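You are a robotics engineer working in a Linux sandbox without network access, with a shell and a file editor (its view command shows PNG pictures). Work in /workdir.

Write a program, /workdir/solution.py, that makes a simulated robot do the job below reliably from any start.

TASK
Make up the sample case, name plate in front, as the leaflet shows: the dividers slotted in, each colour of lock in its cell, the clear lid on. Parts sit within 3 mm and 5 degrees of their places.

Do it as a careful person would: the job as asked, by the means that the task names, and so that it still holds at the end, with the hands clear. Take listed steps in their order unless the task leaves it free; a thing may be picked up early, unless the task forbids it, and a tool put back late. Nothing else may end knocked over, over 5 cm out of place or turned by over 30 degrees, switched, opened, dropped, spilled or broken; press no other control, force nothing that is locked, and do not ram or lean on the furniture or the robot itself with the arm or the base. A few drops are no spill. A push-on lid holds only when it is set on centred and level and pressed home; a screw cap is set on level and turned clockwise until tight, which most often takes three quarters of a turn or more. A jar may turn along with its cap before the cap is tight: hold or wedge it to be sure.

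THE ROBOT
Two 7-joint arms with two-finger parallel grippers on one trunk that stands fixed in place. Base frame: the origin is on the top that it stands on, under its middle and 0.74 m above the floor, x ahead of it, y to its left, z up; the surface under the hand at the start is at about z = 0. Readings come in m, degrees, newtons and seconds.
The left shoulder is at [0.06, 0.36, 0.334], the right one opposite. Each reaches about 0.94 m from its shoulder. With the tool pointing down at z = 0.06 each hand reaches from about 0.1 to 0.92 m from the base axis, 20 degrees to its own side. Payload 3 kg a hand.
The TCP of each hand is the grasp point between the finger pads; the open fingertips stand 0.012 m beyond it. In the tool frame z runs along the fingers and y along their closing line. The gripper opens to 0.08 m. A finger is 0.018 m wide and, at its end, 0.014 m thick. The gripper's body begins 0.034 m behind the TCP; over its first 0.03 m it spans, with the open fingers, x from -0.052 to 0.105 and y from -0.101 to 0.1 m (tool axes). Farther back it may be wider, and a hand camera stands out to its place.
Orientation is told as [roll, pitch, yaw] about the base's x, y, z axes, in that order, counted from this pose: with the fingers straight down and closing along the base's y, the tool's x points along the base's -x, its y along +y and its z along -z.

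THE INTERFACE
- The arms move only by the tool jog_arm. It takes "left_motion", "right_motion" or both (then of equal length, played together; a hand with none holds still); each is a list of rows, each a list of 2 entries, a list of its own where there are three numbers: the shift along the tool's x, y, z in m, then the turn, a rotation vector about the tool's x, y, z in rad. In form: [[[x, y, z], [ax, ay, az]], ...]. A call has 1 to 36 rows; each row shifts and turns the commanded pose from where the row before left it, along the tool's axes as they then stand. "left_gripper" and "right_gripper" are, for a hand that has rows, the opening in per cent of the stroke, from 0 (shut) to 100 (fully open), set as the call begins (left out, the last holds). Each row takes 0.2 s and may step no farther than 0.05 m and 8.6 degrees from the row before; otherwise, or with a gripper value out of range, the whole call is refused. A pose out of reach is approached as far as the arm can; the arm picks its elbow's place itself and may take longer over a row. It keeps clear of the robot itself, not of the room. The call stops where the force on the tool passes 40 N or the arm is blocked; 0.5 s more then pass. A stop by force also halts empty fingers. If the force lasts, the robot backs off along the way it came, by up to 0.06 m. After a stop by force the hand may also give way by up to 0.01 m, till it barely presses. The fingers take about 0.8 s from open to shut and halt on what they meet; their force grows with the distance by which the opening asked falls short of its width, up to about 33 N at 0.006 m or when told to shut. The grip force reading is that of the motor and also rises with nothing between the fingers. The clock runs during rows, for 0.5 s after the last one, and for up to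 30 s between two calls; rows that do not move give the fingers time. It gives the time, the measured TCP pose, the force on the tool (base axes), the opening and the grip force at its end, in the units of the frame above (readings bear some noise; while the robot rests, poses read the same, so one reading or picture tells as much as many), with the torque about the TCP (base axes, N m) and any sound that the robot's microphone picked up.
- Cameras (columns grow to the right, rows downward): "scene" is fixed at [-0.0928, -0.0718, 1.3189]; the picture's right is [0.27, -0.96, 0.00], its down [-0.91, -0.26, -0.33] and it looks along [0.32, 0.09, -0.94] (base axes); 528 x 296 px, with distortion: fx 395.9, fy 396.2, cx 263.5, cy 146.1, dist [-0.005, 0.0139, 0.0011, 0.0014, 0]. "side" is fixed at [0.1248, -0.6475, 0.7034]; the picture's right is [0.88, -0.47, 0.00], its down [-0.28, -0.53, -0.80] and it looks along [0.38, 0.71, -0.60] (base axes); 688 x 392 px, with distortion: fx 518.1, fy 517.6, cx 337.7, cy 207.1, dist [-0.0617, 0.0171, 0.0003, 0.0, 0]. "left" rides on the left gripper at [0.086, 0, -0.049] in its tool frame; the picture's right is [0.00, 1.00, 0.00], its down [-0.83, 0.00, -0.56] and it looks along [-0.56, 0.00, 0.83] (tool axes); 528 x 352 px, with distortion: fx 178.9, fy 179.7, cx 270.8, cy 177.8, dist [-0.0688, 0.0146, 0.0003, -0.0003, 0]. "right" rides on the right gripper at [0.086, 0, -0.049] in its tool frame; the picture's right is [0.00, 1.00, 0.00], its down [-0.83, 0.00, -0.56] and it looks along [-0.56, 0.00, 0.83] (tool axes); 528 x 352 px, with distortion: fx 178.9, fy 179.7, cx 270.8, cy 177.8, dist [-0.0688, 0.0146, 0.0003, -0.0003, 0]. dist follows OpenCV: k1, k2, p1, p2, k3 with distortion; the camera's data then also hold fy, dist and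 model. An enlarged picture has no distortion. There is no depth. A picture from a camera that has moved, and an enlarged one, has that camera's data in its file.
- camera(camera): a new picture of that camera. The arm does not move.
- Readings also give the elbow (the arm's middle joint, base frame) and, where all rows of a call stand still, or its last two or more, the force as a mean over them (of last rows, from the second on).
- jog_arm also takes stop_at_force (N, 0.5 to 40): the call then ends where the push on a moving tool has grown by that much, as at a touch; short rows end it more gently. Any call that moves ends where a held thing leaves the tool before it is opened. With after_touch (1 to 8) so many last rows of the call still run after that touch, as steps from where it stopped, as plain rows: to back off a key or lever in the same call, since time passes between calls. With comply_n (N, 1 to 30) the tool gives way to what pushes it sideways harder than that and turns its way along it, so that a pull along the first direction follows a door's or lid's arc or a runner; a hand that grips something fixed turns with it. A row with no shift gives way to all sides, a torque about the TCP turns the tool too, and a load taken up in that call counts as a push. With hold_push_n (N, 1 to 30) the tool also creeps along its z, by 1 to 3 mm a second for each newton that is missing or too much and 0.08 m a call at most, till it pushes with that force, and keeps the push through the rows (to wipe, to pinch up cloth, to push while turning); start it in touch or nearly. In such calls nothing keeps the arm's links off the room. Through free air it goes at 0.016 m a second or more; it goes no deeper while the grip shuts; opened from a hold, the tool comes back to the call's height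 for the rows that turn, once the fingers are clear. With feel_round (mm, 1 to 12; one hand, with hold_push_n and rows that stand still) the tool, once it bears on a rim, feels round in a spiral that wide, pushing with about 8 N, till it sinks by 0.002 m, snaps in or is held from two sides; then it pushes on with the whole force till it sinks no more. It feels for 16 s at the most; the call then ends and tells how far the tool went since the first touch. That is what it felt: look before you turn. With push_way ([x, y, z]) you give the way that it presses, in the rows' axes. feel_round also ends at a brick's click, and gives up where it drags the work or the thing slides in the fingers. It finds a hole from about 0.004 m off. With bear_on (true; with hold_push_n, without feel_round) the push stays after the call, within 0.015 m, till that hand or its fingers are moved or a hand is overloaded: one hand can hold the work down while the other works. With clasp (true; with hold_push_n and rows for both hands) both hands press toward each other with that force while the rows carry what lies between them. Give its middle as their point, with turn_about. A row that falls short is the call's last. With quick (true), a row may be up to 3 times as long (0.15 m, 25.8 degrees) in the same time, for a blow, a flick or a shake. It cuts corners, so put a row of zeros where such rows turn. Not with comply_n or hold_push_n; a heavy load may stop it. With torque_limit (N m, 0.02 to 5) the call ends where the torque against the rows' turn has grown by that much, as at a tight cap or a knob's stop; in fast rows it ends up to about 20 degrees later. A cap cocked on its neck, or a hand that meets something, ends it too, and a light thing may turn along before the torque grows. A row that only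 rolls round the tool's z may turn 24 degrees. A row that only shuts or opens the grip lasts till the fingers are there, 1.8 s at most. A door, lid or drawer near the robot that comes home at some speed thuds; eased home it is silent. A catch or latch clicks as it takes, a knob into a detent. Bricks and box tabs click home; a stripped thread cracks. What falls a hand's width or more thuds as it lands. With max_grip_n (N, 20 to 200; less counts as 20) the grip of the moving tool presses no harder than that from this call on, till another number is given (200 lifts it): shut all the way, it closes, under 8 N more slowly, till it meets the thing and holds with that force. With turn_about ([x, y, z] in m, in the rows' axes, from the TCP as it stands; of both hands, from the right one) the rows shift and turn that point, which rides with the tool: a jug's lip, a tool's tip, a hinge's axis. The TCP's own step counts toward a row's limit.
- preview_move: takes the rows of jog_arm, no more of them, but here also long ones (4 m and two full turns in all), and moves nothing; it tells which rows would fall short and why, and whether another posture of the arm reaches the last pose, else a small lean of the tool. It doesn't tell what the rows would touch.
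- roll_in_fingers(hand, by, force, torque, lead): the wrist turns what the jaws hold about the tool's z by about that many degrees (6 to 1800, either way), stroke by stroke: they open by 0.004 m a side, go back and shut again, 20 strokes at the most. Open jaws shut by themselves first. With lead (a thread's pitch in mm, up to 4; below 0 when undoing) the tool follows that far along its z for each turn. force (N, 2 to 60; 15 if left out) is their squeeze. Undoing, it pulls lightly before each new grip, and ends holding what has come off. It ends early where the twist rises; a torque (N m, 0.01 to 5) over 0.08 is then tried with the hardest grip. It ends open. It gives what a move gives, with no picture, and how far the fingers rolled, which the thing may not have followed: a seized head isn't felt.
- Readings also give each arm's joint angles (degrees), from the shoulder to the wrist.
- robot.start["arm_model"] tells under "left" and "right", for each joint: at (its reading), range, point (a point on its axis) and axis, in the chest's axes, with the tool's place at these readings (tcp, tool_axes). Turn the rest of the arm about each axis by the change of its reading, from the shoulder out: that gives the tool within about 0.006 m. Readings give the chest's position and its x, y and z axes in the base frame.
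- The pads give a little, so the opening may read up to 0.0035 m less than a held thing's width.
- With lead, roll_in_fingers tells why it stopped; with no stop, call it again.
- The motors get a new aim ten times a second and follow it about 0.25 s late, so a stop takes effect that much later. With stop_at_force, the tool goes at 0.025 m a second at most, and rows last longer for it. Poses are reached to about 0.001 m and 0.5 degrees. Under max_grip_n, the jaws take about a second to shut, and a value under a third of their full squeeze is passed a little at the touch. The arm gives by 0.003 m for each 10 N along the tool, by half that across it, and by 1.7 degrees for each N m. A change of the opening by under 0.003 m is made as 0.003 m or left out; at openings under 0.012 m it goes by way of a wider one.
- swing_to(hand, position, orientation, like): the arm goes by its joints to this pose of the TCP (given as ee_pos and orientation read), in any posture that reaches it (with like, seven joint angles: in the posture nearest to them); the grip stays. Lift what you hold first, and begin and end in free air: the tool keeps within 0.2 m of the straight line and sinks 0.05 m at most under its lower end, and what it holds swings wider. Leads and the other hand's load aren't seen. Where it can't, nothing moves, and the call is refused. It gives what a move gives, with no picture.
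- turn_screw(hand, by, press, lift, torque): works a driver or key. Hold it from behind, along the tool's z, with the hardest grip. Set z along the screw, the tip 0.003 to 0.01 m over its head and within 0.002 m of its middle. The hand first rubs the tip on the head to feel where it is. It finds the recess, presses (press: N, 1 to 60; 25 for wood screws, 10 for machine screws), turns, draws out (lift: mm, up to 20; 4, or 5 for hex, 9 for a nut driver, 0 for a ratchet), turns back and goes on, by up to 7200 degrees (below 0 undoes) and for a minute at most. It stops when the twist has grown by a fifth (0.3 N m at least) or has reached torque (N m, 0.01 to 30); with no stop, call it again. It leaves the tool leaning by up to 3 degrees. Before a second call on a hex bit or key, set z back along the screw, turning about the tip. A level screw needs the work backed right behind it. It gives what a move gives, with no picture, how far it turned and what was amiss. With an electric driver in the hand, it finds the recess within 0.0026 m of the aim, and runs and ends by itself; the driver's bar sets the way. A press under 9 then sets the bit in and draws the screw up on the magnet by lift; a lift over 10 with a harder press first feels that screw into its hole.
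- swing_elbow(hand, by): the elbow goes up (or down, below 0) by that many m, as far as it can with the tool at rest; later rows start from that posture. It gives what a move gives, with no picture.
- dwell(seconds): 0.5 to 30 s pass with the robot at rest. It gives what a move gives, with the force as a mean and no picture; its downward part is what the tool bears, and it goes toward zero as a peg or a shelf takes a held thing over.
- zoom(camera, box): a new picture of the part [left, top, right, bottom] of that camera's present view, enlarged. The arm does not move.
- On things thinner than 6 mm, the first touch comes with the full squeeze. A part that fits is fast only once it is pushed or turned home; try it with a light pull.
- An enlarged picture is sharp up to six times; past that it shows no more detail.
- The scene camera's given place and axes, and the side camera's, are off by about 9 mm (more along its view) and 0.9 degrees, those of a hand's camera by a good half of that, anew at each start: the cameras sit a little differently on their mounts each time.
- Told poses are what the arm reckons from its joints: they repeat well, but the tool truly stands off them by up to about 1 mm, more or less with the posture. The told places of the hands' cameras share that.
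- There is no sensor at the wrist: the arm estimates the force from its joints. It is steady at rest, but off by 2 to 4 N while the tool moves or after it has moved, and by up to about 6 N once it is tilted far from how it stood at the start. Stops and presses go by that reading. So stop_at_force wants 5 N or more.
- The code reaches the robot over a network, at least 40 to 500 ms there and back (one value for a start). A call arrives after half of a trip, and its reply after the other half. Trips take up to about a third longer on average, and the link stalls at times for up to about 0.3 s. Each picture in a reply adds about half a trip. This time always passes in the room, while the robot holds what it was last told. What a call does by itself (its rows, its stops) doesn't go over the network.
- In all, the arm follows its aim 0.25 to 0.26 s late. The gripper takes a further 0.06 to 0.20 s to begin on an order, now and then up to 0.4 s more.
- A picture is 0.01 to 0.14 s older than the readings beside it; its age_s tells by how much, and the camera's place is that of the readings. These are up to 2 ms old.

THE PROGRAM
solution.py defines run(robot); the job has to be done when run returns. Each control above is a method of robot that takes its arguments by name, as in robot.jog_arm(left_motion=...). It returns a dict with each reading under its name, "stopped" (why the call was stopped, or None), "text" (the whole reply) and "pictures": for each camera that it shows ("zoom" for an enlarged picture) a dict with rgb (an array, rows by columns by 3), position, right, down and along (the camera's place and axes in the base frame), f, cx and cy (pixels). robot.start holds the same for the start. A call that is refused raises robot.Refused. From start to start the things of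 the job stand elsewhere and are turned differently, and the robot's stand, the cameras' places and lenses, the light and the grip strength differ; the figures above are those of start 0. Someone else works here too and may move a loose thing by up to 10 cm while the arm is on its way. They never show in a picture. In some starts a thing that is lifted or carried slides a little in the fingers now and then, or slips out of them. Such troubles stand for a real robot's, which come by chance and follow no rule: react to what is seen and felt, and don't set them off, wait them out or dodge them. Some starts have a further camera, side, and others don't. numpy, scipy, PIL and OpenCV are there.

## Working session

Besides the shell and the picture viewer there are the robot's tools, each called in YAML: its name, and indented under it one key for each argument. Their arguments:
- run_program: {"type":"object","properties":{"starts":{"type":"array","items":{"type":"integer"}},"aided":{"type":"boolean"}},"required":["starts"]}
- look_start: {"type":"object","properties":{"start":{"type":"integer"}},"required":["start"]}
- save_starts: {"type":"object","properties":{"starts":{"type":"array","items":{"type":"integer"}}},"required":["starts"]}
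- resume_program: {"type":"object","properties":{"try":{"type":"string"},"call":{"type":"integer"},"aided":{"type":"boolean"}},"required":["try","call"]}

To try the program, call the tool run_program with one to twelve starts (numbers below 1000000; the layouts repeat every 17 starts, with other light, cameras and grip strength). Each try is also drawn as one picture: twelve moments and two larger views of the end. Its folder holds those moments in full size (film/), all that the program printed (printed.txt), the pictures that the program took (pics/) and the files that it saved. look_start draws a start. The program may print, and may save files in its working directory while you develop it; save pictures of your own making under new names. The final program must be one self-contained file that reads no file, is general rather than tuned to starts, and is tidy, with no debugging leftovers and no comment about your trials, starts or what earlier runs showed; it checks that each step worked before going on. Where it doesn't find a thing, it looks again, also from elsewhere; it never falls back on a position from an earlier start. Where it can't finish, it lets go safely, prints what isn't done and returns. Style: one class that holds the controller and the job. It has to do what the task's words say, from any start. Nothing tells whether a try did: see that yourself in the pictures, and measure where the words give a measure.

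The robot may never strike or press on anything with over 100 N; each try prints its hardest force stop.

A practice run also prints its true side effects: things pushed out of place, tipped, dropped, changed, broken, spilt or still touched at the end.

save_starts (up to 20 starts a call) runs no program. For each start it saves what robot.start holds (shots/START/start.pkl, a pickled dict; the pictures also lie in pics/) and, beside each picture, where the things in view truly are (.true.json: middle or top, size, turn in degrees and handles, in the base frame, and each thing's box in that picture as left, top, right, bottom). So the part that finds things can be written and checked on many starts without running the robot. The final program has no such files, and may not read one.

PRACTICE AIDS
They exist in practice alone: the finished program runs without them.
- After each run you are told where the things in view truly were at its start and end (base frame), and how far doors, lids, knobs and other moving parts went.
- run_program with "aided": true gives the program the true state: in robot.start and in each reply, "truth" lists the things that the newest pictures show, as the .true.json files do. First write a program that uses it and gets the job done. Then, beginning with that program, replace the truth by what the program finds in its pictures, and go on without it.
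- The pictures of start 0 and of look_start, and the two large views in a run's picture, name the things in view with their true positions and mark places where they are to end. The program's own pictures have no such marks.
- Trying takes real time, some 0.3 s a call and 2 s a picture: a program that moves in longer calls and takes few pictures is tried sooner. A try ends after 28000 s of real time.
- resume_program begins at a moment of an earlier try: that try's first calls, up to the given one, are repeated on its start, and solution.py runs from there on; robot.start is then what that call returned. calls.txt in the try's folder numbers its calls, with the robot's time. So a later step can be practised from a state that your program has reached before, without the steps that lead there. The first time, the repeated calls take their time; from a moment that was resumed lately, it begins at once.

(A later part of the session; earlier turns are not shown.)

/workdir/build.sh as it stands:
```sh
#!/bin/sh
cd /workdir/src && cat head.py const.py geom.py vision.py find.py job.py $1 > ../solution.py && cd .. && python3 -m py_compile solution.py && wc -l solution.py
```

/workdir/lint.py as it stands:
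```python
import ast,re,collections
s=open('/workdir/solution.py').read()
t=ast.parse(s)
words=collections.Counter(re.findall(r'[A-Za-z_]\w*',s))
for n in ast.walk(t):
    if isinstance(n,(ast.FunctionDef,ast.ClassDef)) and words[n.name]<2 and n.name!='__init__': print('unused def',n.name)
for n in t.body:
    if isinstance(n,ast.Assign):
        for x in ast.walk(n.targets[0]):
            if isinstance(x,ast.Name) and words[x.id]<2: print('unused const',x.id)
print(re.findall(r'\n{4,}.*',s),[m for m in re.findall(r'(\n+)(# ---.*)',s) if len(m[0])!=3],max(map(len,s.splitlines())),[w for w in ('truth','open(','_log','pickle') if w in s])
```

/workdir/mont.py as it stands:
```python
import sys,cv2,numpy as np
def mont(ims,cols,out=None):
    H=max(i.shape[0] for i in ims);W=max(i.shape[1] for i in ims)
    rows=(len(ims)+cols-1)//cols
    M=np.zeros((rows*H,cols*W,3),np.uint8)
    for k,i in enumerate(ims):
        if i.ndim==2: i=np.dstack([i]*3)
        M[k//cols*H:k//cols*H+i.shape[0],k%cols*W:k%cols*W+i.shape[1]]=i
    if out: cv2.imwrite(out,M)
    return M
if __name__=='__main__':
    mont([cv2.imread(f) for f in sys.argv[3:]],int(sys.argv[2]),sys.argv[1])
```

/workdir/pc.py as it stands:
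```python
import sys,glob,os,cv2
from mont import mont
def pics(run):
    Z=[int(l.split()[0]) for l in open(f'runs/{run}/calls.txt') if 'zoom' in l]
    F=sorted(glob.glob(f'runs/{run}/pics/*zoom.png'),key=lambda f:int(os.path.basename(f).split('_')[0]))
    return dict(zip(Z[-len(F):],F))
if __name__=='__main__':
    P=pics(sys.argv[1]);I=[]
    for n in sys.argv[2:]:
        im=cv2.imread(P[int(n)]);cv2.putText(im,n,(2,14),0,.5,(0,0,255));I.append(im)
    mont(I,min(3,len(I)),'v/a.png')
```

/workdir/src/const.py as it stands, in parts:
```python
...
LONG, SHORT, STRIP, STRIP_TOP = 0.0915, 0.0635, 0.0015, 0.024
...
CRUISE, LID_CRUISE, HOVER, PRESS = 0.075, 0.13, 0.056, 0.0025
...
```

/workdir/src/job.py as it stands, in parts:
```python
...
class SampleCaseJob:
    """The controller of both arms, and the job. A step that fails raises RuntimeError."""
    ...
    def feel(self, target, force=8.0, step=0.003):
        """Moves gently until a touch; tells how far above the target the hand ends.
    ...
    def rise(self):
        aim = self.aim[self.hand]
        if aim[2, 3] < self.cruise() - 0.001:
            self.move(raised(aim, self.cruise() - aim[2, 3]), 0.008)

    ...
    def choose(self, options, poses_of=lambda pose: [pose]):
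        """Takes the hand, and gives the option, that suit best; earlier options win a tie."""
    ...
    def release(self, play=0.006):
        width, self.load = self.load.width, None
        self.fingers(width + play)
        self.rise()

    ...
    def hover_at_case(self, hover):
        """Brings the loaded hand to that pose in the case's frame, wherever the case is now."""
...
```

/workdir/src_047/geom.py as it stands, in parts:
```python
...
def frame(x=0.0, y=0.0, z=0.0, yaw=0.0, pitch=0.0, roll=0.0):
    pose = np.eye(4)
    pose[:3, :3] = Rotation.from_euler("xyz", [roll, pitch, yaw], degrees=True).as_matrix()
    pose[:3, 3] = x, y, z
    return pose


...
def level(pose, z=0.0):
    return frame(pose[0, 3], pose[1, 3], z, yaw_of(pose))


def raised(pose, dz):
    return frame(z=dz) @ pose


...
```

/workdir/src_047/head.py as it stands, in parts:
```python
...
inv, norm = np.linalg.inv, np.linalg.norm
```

```bash
cd /workdir && cat runs/075_start1/dev.txt | sed 's/the force on the tool changed by as much as was asked; the commanded pose now//' | cut -c1-200
```

```text
[0 t399] fit refit_case<draw_out le case [ 0.8  2.6  0.2 -0.  -0.  -0.2] 0.40 err [  4.3   6.9 -22.7] 0.6 tilt 6
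[0 t399] STOP follow<move<feel stopped in row 10 (right hand):   [0.2892, -0.0848, 0.0468] [-0.8, 0.9, -1.2] 0.0027
[0 t406] feel draw_out 1.1 [ 0.1 -0.3  1.1  0.2  0.4  0.1] [-1.1, 0.7, -0.8]
[0 t406] DRAW False
[1 t414] fit refit_case<inspect<divider_seated le case [-1.7  0.7  3.3  0.  -0.  -0.2] 0.79 err [ 0.2 -0.  -0. ] 0.4 tilt 0
[2 t420] find_case [269.3 -49.2  13.4] 0.83
[3 t427] fit refit_case<inspect<divider_seated le case [-0.1  1.6 -4.3  0.  -0.   0.1] 0.63 err [ 6.4  2.7 -6.8] 0.5 tilt 0
[4 t433] find_case [269.2 -49.   13.4] 0.78
[5 t439] fit refit_case<inspect<divider_seated le case [-2.   1.7 -5.3 -0.   0.   0. ] 0.66 err [ 4.4  1.6 -4.6] 0.4 tilt 0
[5 t439] fit divider_seated divider [-0.1  0.  16.3  0.  -4.8  0. ] 0.87 err [ 3.7 -0.2 -0.8] -1.6 tilt 7
[5 t445] STOP follow<move<feel stopped in row 7 (right hand):  l [0.3185, -0.0793, 0.066] [0.0, 0.9, 0.3] 0.0
[5 t449] STOP follow<move<feel stopped in row 5 (right hand):  l [0.3188, -0.0797, 0.0659] [0.6, 1.1, 0.6] 0.0
[5 t453] feel divider_seated 26.8 [ 0.5  0.1 26.8  0.2 -0.4 -0.3] [0.2, 0.5, 0.9]
[6 t459] fit refit_case<inspect<divider_seated le case [ 0.3  1.5 -4.1  0.  -0.   0. ] 0.71 err [ 6.3  2.7 -7. ] 0.4 tilt 0
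[6 t459] fit divider_seated divider [ 3.2  0.  17.2  0.  -4.1  0. ] 0.58 err [9.1 1.8 0.2] -1.6 tilt 7
[6 t464] STOP follow<move<feel stopped in row 7 (right hand):  l [0.3198, -0.0782, 0.0661] [0.1, -0.3, 1.8] 0.0
[6 t469] STOP follow<move<feel stopped in row 5 (right hand):  l [0.3195, -0.0781, 0.066] [-0.1, 0.9, 2.4] 0.0
[6 t472] feel divider_seated 26.9 [-0.5  0.9 26.9 -0.   0.1  0.2] [-0.1, 0.6, 2.4]
[7 t479] fit refit_case<inspect<divider_seated le case [-1.1  1.5 -5.  -0.   0.   0.1] 0.63 err [ 4.4  1.5 -4.4] 0.4 tilt 0
[7 t479] fit divider_seated divider [-0.9  0.  15.7  0.  -3.6 -0. ] 0.61 err [ 3.2 -0.5 -1.3] -1.6 tilt 8
[7 t484] STOP follow<move<feel stopped in row 8 (right hand):  l [0.3185, -0.0804, 0.0659] [-0.9, 0.5, 0.0] 0.0
[7 t489] STOP follow<move<feel stopped in row 5 (right hand):  l [0.3184, -0.0807, 0.0658] [-0.3, 1.5, 0.2] 0.0
[7 t492] feel divider_seated 26.8 [ 0.1 -0.5 26.8 -0.2  0.2 -0.1] [-1.2, 0.7, 2.2]
[8 t499] fit refit_case<inspect<divider_seated le case [-0.   1.3 -2.9  0.  -0.   0. ] 0.56 err [ 6.3  1.8 -2.4] 0.5 tilt 0
[9 t505] find_case [269.1 -49.2  13.4] 0.75
[10 t511] fit refit_case<inspect<divider_seated le case [-2.4  1.6 -4.8 -0.   0.   0. ] 0.67 err [ 4.4  1.7 -4.2] 0.4 tilt 0
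[10 t511] fit divider_seated divider [ 1.   0.  16.3  0.  -3.4 -0. ] 0.52 err [ 5.1  0.3 -0.8] -1.6 tilt 8
[10 t517] STOP follow<move<feel stopped in row 7 (right hand):  l [0.3182, -0.0792, 0.0658] [0.3, 0.3, -0.6] 0.0
[10 t521] STOP follow<move<feel stopped in row 4 (right hand):  l [0.3179, -0.0797, 0.0661] [0.5, 1.2, -0.7] 0.0
[10 t525] feel divider_seated 27.1 [-0.3 -0.5 27.1 -0.2  0.2  0.2] [0.5, 1.0, -1.9]
[10 t526] SEATED False
```

```bash
cd /workdir && awk '$2>396 && $2<416' runs/075_start1/calls.txt; cat > src/exp6.py <<'E'

_ONLY = 'divider 4'; _DONE = set(); _SET = {'hand': 'right', 'rack': frame(.422, .182, 0, -9), 'tries': [itertools.count(1) for _ in range(4)]}
E
./build.sh "dev.py exp6.py"; python3 pc.py 075_start1 $(grep zoom runs/075_start1/calls.txt | awk '$1>149{print $1}' | head -6)
```

```text
152 397.7 s dwell
153 399.4 s jog_arm
154 399.9 s zoom
155 403.7 s jog_arm
156 405.7 s dwell
157 407.8 s jog_arm
158 409.6 s jog_arm
159 414.2 s jog_arm
160 414.6 s zoom
1838 solution.py
```

View /workdir/v/a.png

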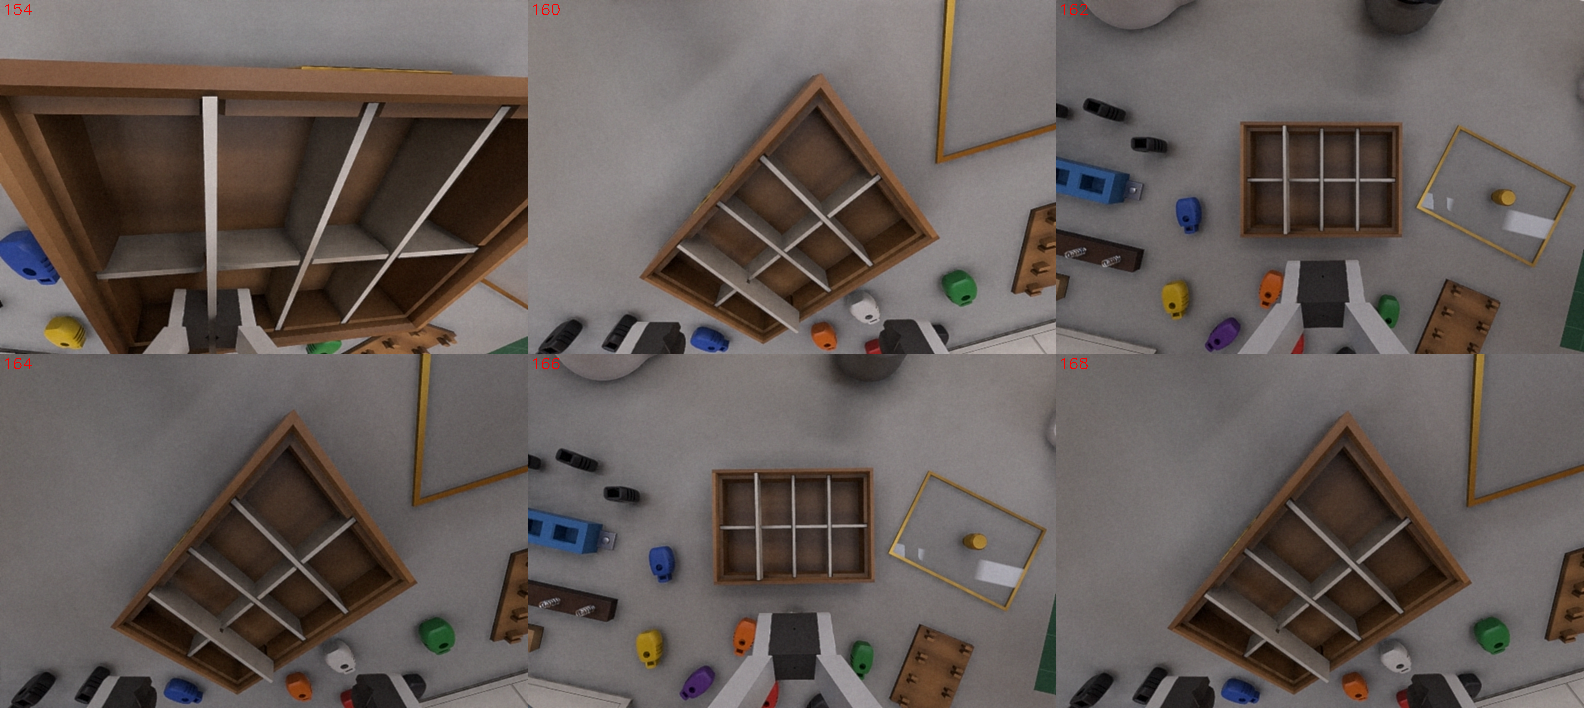

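resume_program:
  try: "075_start1"
  call: 158
  aided: true

```text
start 1: the program ran to its end; ended at 808 s after 134 calls; force stops 0; side effects: none; picture: runs/076_start1/film.png
truly, at the start (base frame, m): sample case middle [0.264, -0.045, 0.019], turned -76.0 degrees; long divider middle [0.494, 0.172, 0.017], turned -100.0 degrees; short divider middle [0.399, 0.188, 0.017], turned -100.0 degrees; short divider middle [0.43, 0.183, 0.017], turned -100.0 degrees; short divider middle [0.462, 0.177, 0.017], turned -100.0 degrees; red sample lock middle [0.497, -0.031, 0.009], turned -85.0 degrees; orange sample lock middle [0.425, -0.079, 0.009], turned -95.0 degrees; yellow sample lock middle [0.467, -0.198, 0.009], turned -68.0 degrees; green sample lock middle [0.422, 0.081, 0.009], turned -88.0 degrees; blue sample lock middle [0.353, -0.206, 0.009], turned -69.0 degrees; purple sample lock middle [0.5, -0.127, 0.009], turned -127.0 degrees; white sample lock middle [0.399, -0.016, 0.009], turned -84.0 degrees; black sample lock middle [0.504, 0.037, 0.009], turned -117.0 degrees; clear case lid middle [0.233, 0.192, 0.012], turned -104.0 degrees; sample leaflet middle [0.649, 0.046, 0.133], turned -90.0 degrees; lock leaflet middle [0.639, -0.42, 0.133], turned -90.0 degrees
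truly, at the end (base frame, m): sample case middle [0.266, -0.047, 0.019], turned -77.0 degrees; long divider middle [0.267, -0.047, 0.018], turned -77.0 degrees; short divider middle [0.257, -0.003, 0.018], turned -166.0 degrees; short divider middle [0.267, -0.046, 0.018], turned -167.0 degrees; short divider middle [0.277, -0.09, 0.018], turned -167.0 degrees; red sample lock middle [0.497, -0.031, 0.009], turned -85.0 degrees; orange sample lock middle [0.425, -0.079, 0.009], turned -95.0 degrees; yellow sample lock middle [0.467, -0.198, 0.009], turned -68.0 degrees; green sample lock middle [0.422, 0.081, 0.009], turned -88.0 degrees; blue sample lock middle [0.353, -0.206, 0.009], turned -69.0 degrees; purple sample lock middle [0.5, -0.127, 0.009], turned -127.0 degrees; white sample lock middle [0.399, -0.016, 0.009], turned -84.0 degrees; black sample lock middle [0.504, 0.037, 0.009], turned -117.0 degrees; clear case lid middle [0.233, 0.192, 0.012], turned -104.0 degrees; large spring middle [0.43, -0.467, 0.021], turned -90.0 degrees; large plunger middle [0.49, -0.511, 0.023], turned -90.0 degrees
The case is made up.
13 worst mm 296.9 deg 50 tilt 0
```

```bash
cd /workdir && grep "mount [lr]" runs/076_start1/dev.txt; awk '/STEP look over/{f=1} f' runs/076_start1/dev.txt | grep -v "STOP.*changed" | cut -c1-190 | head -80
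```

```text
[5 t456] mount left [ 4.1 -0.2 10.4 -0.1  0.2 -0.3] [266.3 -46.9   0.    0.    0.   13.4]
[11 t499] mount right [ 0.8  0.9  7.8 -0.3  0.5  0.5] [266.2 -46.9   0.    0.    0.   13.4]
[13 t515] STEP look over the table True
[14 t550] fit refit_case<inspect<divider_seated le case [-0.1 -0.3 -0.3  0.  -0.  -0.1] 0.83 err [ 0.3 -0.  -0.1] 0.4 tilt 0
[14 t550] fit divider_seated<slot_divider<attempt divider [ 0.6  0.  15.6  0.  -5.  -0. ] 0.87 err [ 0.2 -1.6 -1.4] -1.6 tilt 7
[14 t564] feel divider_seated<slot_divider<attempt 26.1 [ 0.4  0.9 26.1  0.1 -0.2  0.1] [0.1, 0.7, 0.0]
[15 t570] fit refit_case<inspect<divider_seated le case [-0.  -0.3 -0.4  0.  -0.  -0.1] 0.82 err [ 0.5  0.1 -0.1] 0.4 tilt 0
[15 t570] fit divider_seated<slot_divider<attempt divider [ 0.7  0.  15.9  0.  -5.4 -0. ] 0.68 err [ 0.4 -1.5 -1.2] -1.6 tilt 7
[15 t584] feel divider_seated<slot_divider<attempt 26.0 [ 0.5 -0.1 26.   0.2 -0.1  0.1] [-2.0, 2.1, 1.8]
[16 t590] fit refit_case<inspect<divider_seated le case [-0.1 -0.2 -0.3  0.  -0.  -0. ] 0.84 err [ 0.5  0.2 -0.1] -0.6 tilt 0
[16 t590] fit divider_seated<slot_divider<attempt divider [ 0.8  0.  15.4  0.  -5.3  0. ] 0.85 err [ 0.5 -2.5 -1.7] -1.6 tilt 7
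[16 t604] feel divider_seated<slot_divider<attempt 25.6 [ 0.1 -0.5 25.6 -0.2  0.  -0. ] [1.4, 1.8, 2.8]
[17 t610] fit refit_case<inspect<divider_seated le case [-0.2 -0.2 -0.2  0.  -0.  -0.1] 0.85 err [ 0.7  0.3 -0.1] -0.6 tilt 0
[17 t610] fit divider_seated<slot_divider<attempt divider [ 0.6  0.  14.9  0.  -5.   0. ] 0.93 err [ 0.7 -2.4 -2.1] -1.6 tilt 7
[17 t624] feel divider_seated<slot_divider<attempt 25.9 [-0.3 -0.1 25.9 -0.2  0.1 -0. ] [-2.3, -0.3, 2.6]
[18 t629] stray (array([277.9, -88.5,  20.4,  14.3]), np.False_, 0) [([0.276, -0.088, 0.035], -164.0, 7)]
[19 t640] stray (array([277.2, -87. ,  21.7,  15.6]), np.False_, 0) [([0.276, -0.088, 0.035], -164.0, 7)]
[19 t661] feel pinch<shelve<retrieve_divider 8.6 [-0.3 -0.7  8.6  0.2  0.2 -0.1] [0.3, 0.2, -1.9]
[19 t663] pinch right 0.0028
[20 t670] fit refit_case<hover_at_case<shelve le case [ 0.1 -0.1 -0.3  0.  -0.  -0.1] 0.95 err [ 0.9  0.5 -0.1] 0.4 tilt 0
[20 t688] feel shelve<retrieve_divider<slot_divider 12.4 [-0.2  0.3 12.4  0.2 -0.1  0.2] [0.6, 0.2, -1.1]
[20 t696] feel brush<shelve<retrieve_divider -0.3 [ 0.1 -0.5 -0.3  0.2 -0.1  0.2] [1.4, 0.7, -1.7]
[21 t706] stray (array([285.5,  23.7,  39.3, 148.4]), np.True_, -1) [([0.291, 0.033, 0.039], 148.0, 90)]
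[21 t725] feel grasp<hand_over<retrieve_divider 0.8 [-0.6  0.8  0.8 -0.2  0.2 -0.1] [-0.3, 1.0, -0.5]
[21 t728] grasp right [-0.6  0.7  1.   0.2 -0.1 -0.1] 0.023 [8.0, 26.6, 37.0, 141.0, -43.1, 23.2, -65.6]
[21 t771] handed to left 0.0027 [73.1, -18.9, -28.9, 152.4, 65.1, 25.0, -13.3]
[22 t776] fit refit_case<hover_at_case<insert_divider le case [-0.4  0.  -0.2  0.  -0.  -0.1] 0.82 err [0.6 0.4 0.2] 0.4 tilt 0
[23 t776] fit insert_divider<slot_divider<attempt divider [-1.2  0.1 -0.   0.2  0.   0.1] 1.00 err [0.2 0.1 0.6] 0.5 tilt 0
[23 t790] feel insert_divider<slot_divider<attempt 3.0 [ 0.  -0.1  3.  -0.2 -0.   0. ] [-0.2, 0.2, 0.2]
[24 t798] fit refit_case<inspect<divider_seated le case [ 0.1 -0.2 -0.5  0.  -0.  -0. ] 0.78 err [ 0.8  0.4 -0.2] 0.4 tilt 0
[24 t798] fit divider_seated<slot_divider<attempt divider [-0.2  0.   0.9  0.  -0.3  0. ] 0.99 err [-0.1 -0.2  0.9] 0.4 tilt 0
[24 t798] STEP slot in divider 4 True
[24 t808] END [('lon', '0.5', '0', '0', '-0.5', '0.2'), ('sho', '0.6', '1', '0', '0.1', '-0.6'), ('sho', '1.0', '0', '0', '0.7', '-0.7'), ('sho', '0.7', '0', '0', '0.4', '-0.5'), ('red', '22
```

```bash
cd /workdir && cat > src/exp7.py <<'E'

_ONLY = 'divider [12]'; _DONE = set()
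_ins = SampleCaseJob.insert_divider; _stood = set()
def _insert(j, half, held, goal):
    if half not in _stood:
        _stood.add(half); goal = goal @ frame(0, -.012, .032, 60 if half == LONG else 0)
        goal = j.choose([goal, goal @ frame(yaw=180)], lambda way: [j.case @ way @ inv(held)])
        j.rise(); j.hover_at_case(level(goal @ inv(held), CRUISE)); j.feel(raised(j.case @ goal @ inv(held), -.008)); j.release()
        raise RuntimeError('practice: left standing')
    return _ins(j, half, held, goal)
SampleCaseJob.insert_divider = _insert
E
./build.sh "dev.py exp7.py"
```

```text
1847 solution.py
```

run_program:
  starts: [0,4,8,9,11,13]
  aided: true

```text
start 0: the program ran to its end; ended at 583 s after 204 calls; force stops 0; side effects: none; picture: runs/077_start0/film.png
truly, at the start (base frame, m): sample case middle [0.29, -0.077, 0.019], turned -104.0 degrees; long divider middle [0.488, 0.178, 0.017], turned -76.0 degrees; short divider middle [0.395, 0.155, 0.017], turned -76.0 degrees; short divider middle [0.426, 0.163, 0.017], turned -76.0 degrees; short divider middle [0.457, 0.17, 0.017], turned -76.0 degrees; red sample lock middle [0.5, -0.02, 0.009], turned -81.0 degrees; orange sample lock middle [0.426, -0.084, 0.009], turned -99.0 degrees; yellow sample lock middle [0.495, -0.176, 0.009], turned 24.0 degrees; green sample lock middle [0.427, 0.046, 0.009], turned 40.0 degrees; blue sample lock middle [0.426, -0.189, 0.009], turned -102.0 degrees; purple sample lock middle [0.5, -0.105, 0.009], turned -86.0 degrees; white sample lock middle [0.425, -0.017, 0.009], turned -81.0 degrees; black sample lock middle [0.495, 0.055, 0.009], turned -94.0 degrees; clear case lid middle [0.274, 0.222, 0.012], turned -75.0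 degrees; lock leaflet middle [0.639, -0.42, 0.133], turned -90.0 degrees; sample leaflet middle [0.639, 0.06, 0.133], turned -90.0 degrees
truly, at the end (base frame, m): sample case middle [0.29, -0.077, 0.019], turned -104.0 degrees; long divider middle [0.29, -0.077, 0.018], turned 76.0 degrees; short divider middle [0.3, -0.034, 0.018], turned -14.0 degrees; short divider middle [0.401, 0.159, 0.017], turned -76.0 degrees; short divider middle [0.432, 0.167, 0.017], turned -76.0 degrees; red sample lock middle [0.5, -0.02, 0.009], turned -81.0 degrees; orange sample lock middle [0.426, -0.084, 0.009], turned -99.0 degrees; yellow sample lock middle [0.495, -0.176, 0.009], turned 24.0 degrees; green sample lock middle [0.427, 0.046, 0.009], turned 40.0 degrees; blue sample lock middle [0.426, -0.189, 0.009], turned -102.0 degrees; purple sample lock middle [0.5, -0.105, 0.009], turned -86.0 degrees; white sample lock middle [0.425, -0.017, 0.009], turned -81.0 degrees; black sample lock middle [0.495, 0.055, 0.009], turned -94.0 degrees; clear case lid middle [0.225, 0.265, 0.012], turned -75.0 degrees; large spring middle [0.43, -0.467, 0.021], turned -90.0 degrees; large plunger middle [0.49, -0.511, 0.023], turned -90.0 degrees
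slot in divider 1: practice: left standing
slot in divider 2: practice: left standing
The case is made up.
13 worst mm 349.7 deg 144 tilt 0

start 4: the program ran to its end; ended at 703 s after 265 calls; force stops 0; side effects: none; picture: runs/077_start4/film.png
truly, at the start (base frame, m): sample case middle [0.222, -0.012, 0.019], turned 103.0 degrees; long divider middle [0.446, 0.246, 0.017], turned -96.0 degrees; short divider middle [0.35, 0.256, 0.017], turned -96.0 degrees; short divider middle [0.382, 0.253, 0.017], turned -96.0 degrees; short divider middle [0.414, 0.249, 0.017], turned -96.0 degrees; red sample lock middle [0.445, 0.024, 0.009], turned -99.0 degrees; orange sample lock middle [0.379, -0.025, 0.009], turned -92.0 degrees; yellow sample lock middle [0.374, -0.163, 0.009], turned -88.0 degrees; green sample lock middle [0.383, 0.138, 0.009], turned -110.0 degrees; blue sample lock middle [0.274, -0.162, 0.009], turned -64.0 degrees; purple sample lock middle [0.384, -0.074, 0.009], turned -97.0 degrees; white sample lock middle [0.355, 0.065, 0.009], turned -104.0 degrees; black sample lock middle [0.45, 0.107, 0.009], turned -84.0 degrees; clear case lid middle [0.24, 0.259, 0.012], turned -93.0 degrees; lock leaflet middle [0.589, -0.37, 0.133], turned -90.0 degrees; sample leaflet middle [0.598, 0.095, 0.133], turned -89.0 degrees
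truly, at the end (base frame, m): sample case middle [0.221, -0.011, 0.019], turned -90.0 degrees; long divider middle [0.221, -0.011, 0.018], turned 90.0 degrees; short divider middle [0.221, 0.034, 0.018], turned -180.0 degrees; short divider middle [0.352, 0.254, 0.017], turned -96.0 degrees; short divider middle [0.384, 0.251, 0.017], turned -96.0 degrees; red sample lock middle [0.445, 0.024, 0.009], turned -99.0 degrees; orange sample lock middle [0.379, -0.025, 0.009], turned -92.0 degrees; yellow sample lock middle [0.374, -0.163, 0.009], turned -88.0 degrees; green sample lock middle [0.383, 0.138, 0.009], turned -110.0 degrees; blue sample lock middle [0.274, -0.162, 0.009], turned -64.0 degrees; purple sample lock middle [0.384, -0.074, 0.009], turned -97.0 degrees; white sample lock middle [0.355, 0.065, 0.009], turned -104.0 degrees; black sample lock middle [0.45, 0.107, 0.009], turned -84.0 degrees; clear case lid middle [0.24, 0.259, 0.012], turned -93.0 degrees; large plunger middle [0.44, -0.461, 0.023], turned -90.0 degrees; return spring middle [0.41, -0.675, 0.023], turned -90.0 degrees
slot in divider 1: practice: left standing
slot in divider 2: practice: left standing
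The case is made up.
13 worst mm 318.6 deg 84 tilt 0

start 8: the program ran to its end; ended at 568 s after 204 calls; force stops 0; side effects: none; picture: runs/077_start8/film.png
truly, at the start (base frame, m): sample case middle [0.28, 0.01, 0.019], turned -111.0 degrees; long divider middle [0.498, 0.272, 0.017], turned -82.0 degrees; short divider middle [0.403, 0.258, 0.017], turned -82.0 degrees; short divider middle [0.435, 0.262, 0.017], turned -82.0 degrees; short divider middle [0.467, 0.267, 0.017], turned -82.0 degrees; red sample lock middle [0.503, 0.083, 0.009], turned -84.0 degrees; orange sample lock middle [0.423, 0.028, 0.009], turned -80.0 degrees; yellow sample lock middle [0.487, -0.1, 0.009], turned -71.0 degrees; green sample lock middle [0.424, 0.155, 0.009], turned -99.0 degrees; blue sample lock middle [0.456, -0.044, 0.009], turned -93.0 degrees; purple sample lock middle [0.495, 0.025, 0.009], turned -96.0 degrees; white sample lock middle [0.429, 0.083, 0.009], turned -82.0 degrees; black sample lock middle [0.503, 0.145, 0.009], turned -96.0 degrees; clear case lid middle [0.302, 0.314, 0.012], turned -91.0 degrees; lock leaflet middle [0.639, -0.32, 0.133], turned -90.0 degrees; large plunger middle [0.49, -0.273, 0.023], turned -90.0 degrees
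truly, at the end (base frame, m): sample case middle [0.28, 0.011, 0.019], turned -111.0 degrees; long divider middle [0.281, 0.011, 0.018], turned -111.0 degrees; short divider middle [0.297, 0.052, 0.018], turned -21.0 degrees; short divider middle [0.402, 0.26, 0.017], turned -82.0 degrees; short divider middle [0.434, 0.264, 0.017], turned -82.0 degrees; red sample lock middle [0.503, 0.083, 0.009], turned -84.0 degrees; orange sample lock middle [0.398, 0.011, 0.009], turned -77.0 degrees; yellow sample lock middle [0.487, -0.1, 0.009], turned -71.0 degrees; green sample lock middle [0.424, 0.155, 0.009], turned -99.0 degrees; blue sample lock middle [0.456, -0.044, 0.009], turned -93.0 degrees; purple sample lock middle [0.495, 0.025, 0.009], turned -96.0 degrees; white sample lock middle [0.429, 0.083, 0.009], turned -82.0 degrees; black sample lock middle [0.503, 0.145, 0.009], turned -96.0 degrees; clear case lid middle [0.295, 0.314, 0.012], turned -92.0 degrees; return spring middle [0.46, -0.625, 0.023], turned -90.0 degrees; return spring middle [0.46, -0.69, 0.023], turned -90.0 degrees
slot in divider 1: practice: left standing
slot in divider 2: practice: left standing
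The case is made up.
13 worst mm 332.2 deg 61 tilt 0

start 9: the program ran to its end; ended at 599 s after 227 calls; force stops 0; side effects: none; picture: runs/077_start9/film.png
truly, at the start (base frame, m): sample case middle [0.226, 0.009, 0.019], turned -85.0 degrees; long divider middle [0.459, 0.283, 0.017], turned -95.0 degrees; short divider middle [0.364, 0.292, 0.017], turned -95.0 degrees; short divider middle [0.396, 0.289, 0.017], turned -95.0 degrees; short divider middle [0.428, 0.286, 0.017], turned -95.0 degrees; red sample lock middle [0.444, 0.038, 0.009], turned -82.0 degrees; orange sample lock middle [0.308, -0.132, 0.009], turned -77.0 degrees; yellow sample lock middle [0.385, -0.032, 0.009], turned -74.0 degrees; green sample lock middle [0.38, 0.116, 0.009], turned -82.0 degrees; blue sample lock middle [0.418, -0.111, 0.009], turned -71.0 degrees; purple sample lock middle [0.453, -0.029, 0.009], turned -93.0 degrees; white sample lock middle [0.352, 0.046, 0.009], turned -97.0 degrees; black sample lock middle [0.39, 0.188, 0.009], turned -99.0 degrees; clear case lid middle [0.22, 0.251, 0.012], turned -108.0 degrees; sample leaflet middle [0.595, 0.103, 0.133], turned -89.0 degrees; divider holder middle [0.412, 0.288, 0.007], turned -95.0 degrees
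truly, at the end (base frame, m): sample case middle [0.227, 0.01, 0.019], turned -85.0 degrees; long divider middle [0.228, 0.01, 0.018], turned 95.0 degrees; short divider middle [0.224, 0.055, 0.018], turned -175.0 degrees; short divider middle [0.352, 0.292, 0.017], turned -95.0 degrees; short divider middle [0.384, 0.289, 0.017], turned -95.0 degrees; red sample lock middle [0.444, 0.038, 0.009], turned -82.0 degrees; orange sample lock middle [0.308, -0.132, 0.009], turned -77.0 degrees; yellow sample lock middle [0.385, -0.032, 0.009], turned -74.0 degrees; green sample lock middle [0.38, 0.116, 0.009], turned -82.0 degrees; blue sample lock middle [0.418, -0.111, 0.009], turned -71.0 degrees; purple sample lock middle [0.453, -0.029, 0.009], turned -93.0 degrees; white sample lock middle [0.352, 0.046, 0.009], turned -97.0 degrees; black sample lock middle [0.39, 0.188, 0.009], turned -99.0 degrees; clear case lid middle [0.22, 0.251, 0.012], turned -108.0 degrees; large plunger middle [0.44, -0.461, 0.023], turned -90.0 degrees; return spring middle [0.41, -0.675, 0.023], turned -90.0 degrees
slot in divider 1: practice: left standing
slot in divider 2: practice: left standing
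The case is made up.
13 worst mm 310.4 deg 80 tilt 0

start 11: the program ran to its end; ended at 674 s after 232 calls; force stops 0; side effects: none; picture: runs/077_start11/film.png
truly, at the start (base frame, m): sample case middle [0.283, -0.036, 0.019], turned -89.0 degrees; long divider middle [0.457, 0.275, 0.017], turned -113.0 degrees; short divider middle [0.369, 0.312, 0.017], turned -113.0 degrees; short divider middle [0.398, 0.3, 0.017], turned -113.0 degrees; short divider middle [0.428, 0.287, 0.017], turned -113.0 degrees; red sample lock middle [0.501, 0.03, 0.009], turned -89.0 degrees; orange sample lock middle [0.401, -0.019, 0.009], turned -94.0 degrees; yellow sample lock middle [0.503, -0.091, 0.009], turned -87.0 degrees; green sample lock middle [0.432, 0.124, 0.009], turned -69.0 degrees; blue sample lock middle [0.413, -0.118, 0.009], turned 144.0 degrees; purple sample lock middle [0.498, -0.149, 0.009], turned -92.0 degrees; white sample lock middle [0.432, 0.059, 0.009], turned -107.0 degrees; black sample lock middle [0.503, 0.095, 0.009], turned -96.0 degrees; clear case lid middle [0.225, 0.221, 0.012], turned -95.0 degrees; sample leaflet middle [0.639, 0.11, 0.133], turned -90.0 degrees; lock leaflet middle [0.639, -0.37, 0.133], turned -90.0 degrees
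truly, at the end (base frame, m): sample case middle [0.284, -0.036, 0.019], turned -89.0 degrees; long divider middle [0.284, -0.037, 0.018], turned 91.0 degrees; short divider middle [0.283, 0.008, 0.018], turned -179.0 degrees; short divider middle [0.398, 0.3, 0.017], turned -112.0 degrees; short divider middle [0.428, 0.287, 0.017], turned -112.0 degrees; red sample lock middle [0.501, 0.03, 0.009], turned -89.0 degrees; orange sample lock middle [0.401, -0.019, 0.009], turned -94.0 degrees; yellow sample lock middle [0.503, -0.091, 0.009], turned -87.0 degrees; green sample lock middle [0.432, 0.124, 0.009], turned -69.0 degrees; blue sample lock middle [0.413, -0.118, 0.009], turned 144.0 degrees; purple sample lock middle [0.498, -0.149, 0.009], turned -92.0 degrees; white sample lock middle [0.432, 0.059, 0.009], turned -107.0 degrees; black sample lock middle [0.503, 0.095, 0.009], turned -96.0 degrees; clear case lid middle [0.225, 0.221, 0.012], turned -95.0 degrees; large plunger middle [0.49, -0.461, 0.023], turned -90.0 degrees; orange cloth middle [0.269, 0.595, 0.018], its own corners [[0.174, 0.629, 0.001], [0.233, 0.503, 0.002], [0.39, 0.522, 0.001], [0.318, 0.684, 0.001]], 35% lying open
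slot in divider 1: practice: left standing
slot in divider 2: practice: left standing
slot in divider 2: the divider has missed its slots
The case is made up.
13 worst mm 317.9 deg 127 tilt 0

start 13: the program ran to its end; ended at 516 s after 196 calls; force stops 0; side effects: none; picture: runs/077_start13/film.png
truly, at the start (base frame, m): sample case middle [0.271, 0.014, 0.019], turned -105.0 degrees; long divider middle [0.492, 0.288, 0.017], turned -89.0 degrees; short divider middle [0.396, 0.287, 0.017], turned -89.0 degrees; short divider middle [0.428, 0.287, 0.017], turned -89.0 degrees; short divider middle [0.46, 0.288, 0.017], turned -89.0 degrees; red sample lock middle [0.503, 0.083, 0.009], turned -84.0 degrees; orange sample lock middle [0.427, 0.017, 0.009], turned -98.0 degrees; yellow sample lock middle [0.415, -0.1, 0.009], turned -121.0 degrees; green sample lock middle [0.435, 0.156, 0.009], turned 93.0 degrees; blue sample lock middle [0.461, -0.04, 0.009], turned -84.0 degrees; purple sample lock middle [0.496, 0.024, 0.009], turned -89.0 degrees; white sample lock middle [0.436, 0.107, 0.009], turned -87.0 degrees; black sample lock middle [0.502, 0.138, 0.009], turned -98.0 degrees; clear case lid middle [0.239, 0.315, 0.012], turned -52.0 degrees; lock leaflet middle [0.639, -0.32, 0.133], turned -90.0 degrees; divider holder middle [0.444, 0.287, 0.007], turned -89.0 degrees
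truly, at the end (base frame, m): sample case middle [0.271, 0.015, 0.019], turned -105.0 degrees; long divider middle [0.271, 0.015, 0.018], turned -104.0 degrees; short divider middle [0.282, 0.058, 0.018], turned -15.0 degrees; short divider middle [0.402, 0.287, 0.017], turned -89.0 degrees; short divider middle [0.434, 0.287, 0.017], turned -89.0 degrees; red sample lock middle [0.503, 0.083, 0.009], turned -84.0 degrees; orange sample lock middle [0.427, 0.017, 0.009], turned -98.0 degrees; yellow sample lock middle [0.415, -0.1, 0.009], turned -121.0 degrees; green sample lock middle [0.435, 0.156, 0.009], turned 93.0 degrees; blue sample lock middle [0.461, -0.04, 0.009], turned -84.0 degrees; purple sample lock middle [0.496, 0.024, 0.009], turned -89.0 degrees; white sample lock middle [0.436, 0.107, 0.009], turned -87.0 degrees; black sample lock middle [0.502, 0.138, 0.009], turned -98.0 degrees; clear case lid middle [0.239, 0.315, 0.012], turned -52.0 degrees; return spring middle [0.46, -0.625, 0.023], turned -90.0 degrees; return spring middle [0.46, -0.69, 0.023], turned -90.0 degrees
slot in divider 1: practice: left standing
slot in divider 2: practice: left standing
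The case is made up.
13 worst mm 330.9 deg 162 tilt 0
```

```bash
cd /workdir && for d in runs/077_start*; do echo == $d; grep -E "STOP.*limit|TROUBLE|stray \(|handed|STEP slot" $d/dev.txt | sed 's/the force on the tool passed its//; s/(the readings are from after the//' | cut -c1-150; done; ./build.sh && python3 lint.py
```

```text
== runs/077_start0
[18 t192] TROUBLE practice: left standing right 
[20 t206] stray (array([298.8, -73.5,  -2.2, 134.6]), np.False_, 0) [([0.306, -0.081, 0.047], -46.0, 3)]
[21 t215] stray (array([307. , -81.8,  35.4, 134.5]), np.False_, 0) [([0.306, -0.081, 0.047], -46.0, 3)]
[23 t269] stray (array([345.6, -23.2,  38.5, 121.1]), np.True_, 0) [([0.356, -0.018, 0.039], 121.0, 90)]
[23 t339] handed to left 0.0024 [71.7, -18.5, -27.2, 152.1, 64.3, 25.3, -12.2]
[26 t368] STEP slot in divider 1 True
[29 t408] TROUBLE practice: left standing left 
[31 t422] stray (array([293.3, -38.5,   2. , 165.6]), np.False_, 0) [([0.299, -0.045, 0.043], -14.0, 0)]
[32 t432] stray (array([297.9, -45.2,  30.5, 165.5]), np.False_, 0) [([0.299, -0.045, 0.043], -14.0, 0)]
[34 t488] stray (array([344.1, -21.9,  40.7, 121. ]), np.True_, -1) [([0.355, -0.016, 0.039], 121.0, 90)]
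[34 t552] handed to right 0.0024 [20.9, -17.3, 21.3, 151.0, 77.9, 37.9, -19.2]
[37 t574] STEP slot in divider 2 True
== runs/077_start11
[16 t164] TROUBLE practice: left standing right 
[18 t179] stray (array([284.9, -27.7,  -5.5, 151.1]), np.False_, 0) [([0.296, -0.036, 0.05], -29.0, 0)]
[19 t189] stray (array([296.5, -36.3,  37.7, 151.1]), np.False_, 0) [([0.296, -0.036, 0.05], -29.0, 0)]
[21 t243] stray (array([316.2,  27.3,  38.7, 136.3]), np.True_, -1) [([0.324, 0.036, 0.039], 136.0, 90)]
[21 t312] handed to left 0.0024 [73.0, -18.6, -28.1, 152.0, 64.3, 24.5, -11.6]
[24 t339] STEP slot in divider 1 True
[27 t377] TROUBLE practice: left standing left 
[30 t398] stray (array([284.9, -15. ,   9.1,   1.2]), np.False_, 0) [([0.284, -0.003, 0.043], -179.0, 0)]
[37 t476] TROUBLE the divider has missed its slots left 
[39 t492] stray (array([280.5,  -0.5,  12.5,   1.2]), np.False_, 0) [([0.284, -0.003, 0.043], -179.0, 0)]
[40 t503] stray (array([284.6,  -4.3,  30.9,   1.2]), np.False_, 0) [([0.284, -0.003, 0.043], -179.0, 0)]
[42 t555] stray (array([318.3,  26.1,  39.7, 136. ]), np.True_, -1) [([0.326, 0.034, 0.039], 136.0, 90)]
[42 t633] handed to right 0.0024 [40.8, -2.4, -7.8, 136.0, 66.5, 39.7, -198.5]
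[45 t665] STEP slot in divider 2 True
== runs/077_start13
[18 t173] TROUBLE practice: left standing right 
[20 t185] stray (array([293.5,   3.8,   9.5, 135. ]), np.False_, 0) [([0.283, 0.012, 0.05], -45.0, 0)]
[21 t193] stray (array([276.5,  19.6,  60.7, 135.1]), np.False_, 0) [([0.283, 0.012, 0.05], -45.0, 0)]
[23 t236] stray (array([328.6,  58.3,  40.2, 120.1]), np.True_, 1) [([0.338, 0.065, 0.039], -60.0, 90)]
[23 t299] handed to left 0.0022 [73.7, -19.0, -29.0, 152.1, 64.6, 24.6, -12.1]
[26 t319] STEP slot in divider 1 True
[29 t354] TROUBLE practice: left standing left 
[31 t366] stray (array([278. ,  49.6,  19.1, 165.3]), np.False_, 0) [([0.279, 0.047, 0.043], -15.0, 0)]
[32 t376] stray (array([280.5,  46.4,  30.5, 165.3]), np.False_, 0) [([0.279, 0.047, 0.043], -15.0, 0)]
[34 t425] stray (array([319.4,  65.2,  39.2, 120.1]), np.True_, -1) [([0.33, 0.07, 0.039], 120.0, 90)]
[34 t487] handed to right 0.0022 [20.7, -17.2, 21.0, 150.9, 77.8, 38.6, -19.9]
[37 t509] STEP slot in divider 2 True
== runs/077_start4
[21 t257] TROUBLE practice: left standing right 
[23 t272] stray (array([234.2, -11.7,  37.6, 150.2]), np.False_, 0) [([0.234, -0.012, 0.05], -30.0, 0)]
[24 t282] stray (array([234.1, -11.3,  37.5, 150.2]), np.False_, 0) [([0.234, -0.012, 0.05], -30.0, 0)]
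[26 t333] stray (array([260.5,  56.4,  39.4, 135.1]), np.True_, 0) [([0.268, 0.064, 0.039], 135.0, 90)]
[26 t398] handed to left 0.0024 [74.2, -19.0, -29.8, 152.3, 64.6, 24.8, -12.8]
[29 t422] STEP slot in divider 1 True
[32 t466] TROUBLE practice: left standing right 
[37 t541] stray (array([221.8,  21.8,  29.9,  -0.4]), np.False_, 0) [([0.221, 0.022, 0.043], 180.0, 0)]
[38 t551] stray (array([221.5,  22.1,  30.4,  -0.4]), np.False_, 0) [([0.221, 0.022, 0.043], 180.0, 0)]
[40 t605] stray (array([256.1,  52.9,  40.1, 134.7]), np.True_, 0) [([0.264, 0.061, 0.039], 135.0, 90)]
[40 t672] handed to left 0.0024 [74.4, -19.1, -30.2, 152.6, 64.6, 24.5, -12.9]
[43 t695] STEP slot in divider 2 True
== runs/077_start8
[18 t188] TROUBLE practice: left standing right 
[20 t201] stray (array([301.7,  -2.6,   3.2, 129.1]), np.False_, 0) [([0.291, 0.007, 0.05], -51.0, 0)]
[21 t210] stray (array([291.4,   7.4,  36.6, 129.2]), np.False_, 0) [([0.291, 0.007, 0.05], -51.0, 0)]
[23 t259] stray (array([340.2,  60.7,  39. , 114. ]), np.True_, -1) [([0.351, 0.064, 0.039], -66.0, 90)]
[23 t327] handed to left 0.0025 [73.3, -18.8, -28.7, 152.0, 64.2, 25.2, -11.7]
[26 t351] STEP slot in divider 1 True
[29 t393] TROUBLE practice: left standing left 
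[31 t406] stray (array([303.2,  41.5,  -8. , 158.6]), np.False_, 0) [([0.292, 0.04, 0.043], -21.0, 0)]
[32 t417] stray (array([292.7,  39.1,  30.4, 158.6]), np.False_, 0) [([0.292, 0.04, 0.043], -21.0, 0)]
[34 t472] stray (array([335.1,  55.3,  40. , 114.5]), np.True_, 0) [([0.345, 0.06, 0.039], 114.0, 90)]
[34 t541] handed to right 0.0025 [21.3, -16.8, 19.8, 150.7, 77.4, 39.3, -19.9]
[37 t561] STEP slot in divider 2 True
== runs/077_start9
[18 t190] TROUBLE practice: left standing left 
[21 t212] stray (array([239.7,   2.6,  28.1, 154.4]), np.False_, 0) [([0.238, 0.01, 0.05], 155.0, 0)]
[22 t224] stray (array([238. ,   9.3,  37.5, 154.5]), np.False_, 0) [([0.238, 0.01, 0.05], 155.0, 0)]
[24 t272] stray (array([261.1,  76.5,  40.5, 139.7]), np.True_, 0) [([0.268, 0.087, 0.039], -40.0, 90)]
[24 t335] handed to right 0.0024 [39.9, -2.4, -6.5, 135.7, 66.9, 39.4, -198.1]
[27 t360] STEP slot in divider 1 True
[30 t411] TROUBLE practice: left standing right 
[33 t444] stray (array([225.6,  43.4,  35.6,   5. ]), np.True_, -3) [([0.226, 0.031, 0.032], -175.0, 90)]
[34 t452] stray (array([225.1,  43.7,  33. ,   4.6]), np.True_, -3) [([0.226, 0.031, 0.032], -175.0, 90)]
[36 t504] stray (array([275. ,  96.2,  39. , -40.2]), np.True_, -1) [([0.267, 0.087, 0.039], 140.0, 90)]
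[36 t564] handed to left 0.0024 [118.8, -30.0, -83.1, 140.9, 24.5, 19.7, -171.5]
[39 t590] STEP slot in divider 2 True
1736 solution.py
[] [] 100 []
```

```bash
cd /workdir && cp solution.py cand_078.py && grep -nE "truth|pickle|open\(|_log|practice" solution.py; ls runs | sed 's/.*start//' | sort -n | uniq | tail -3
```

```text
169
170
171
```

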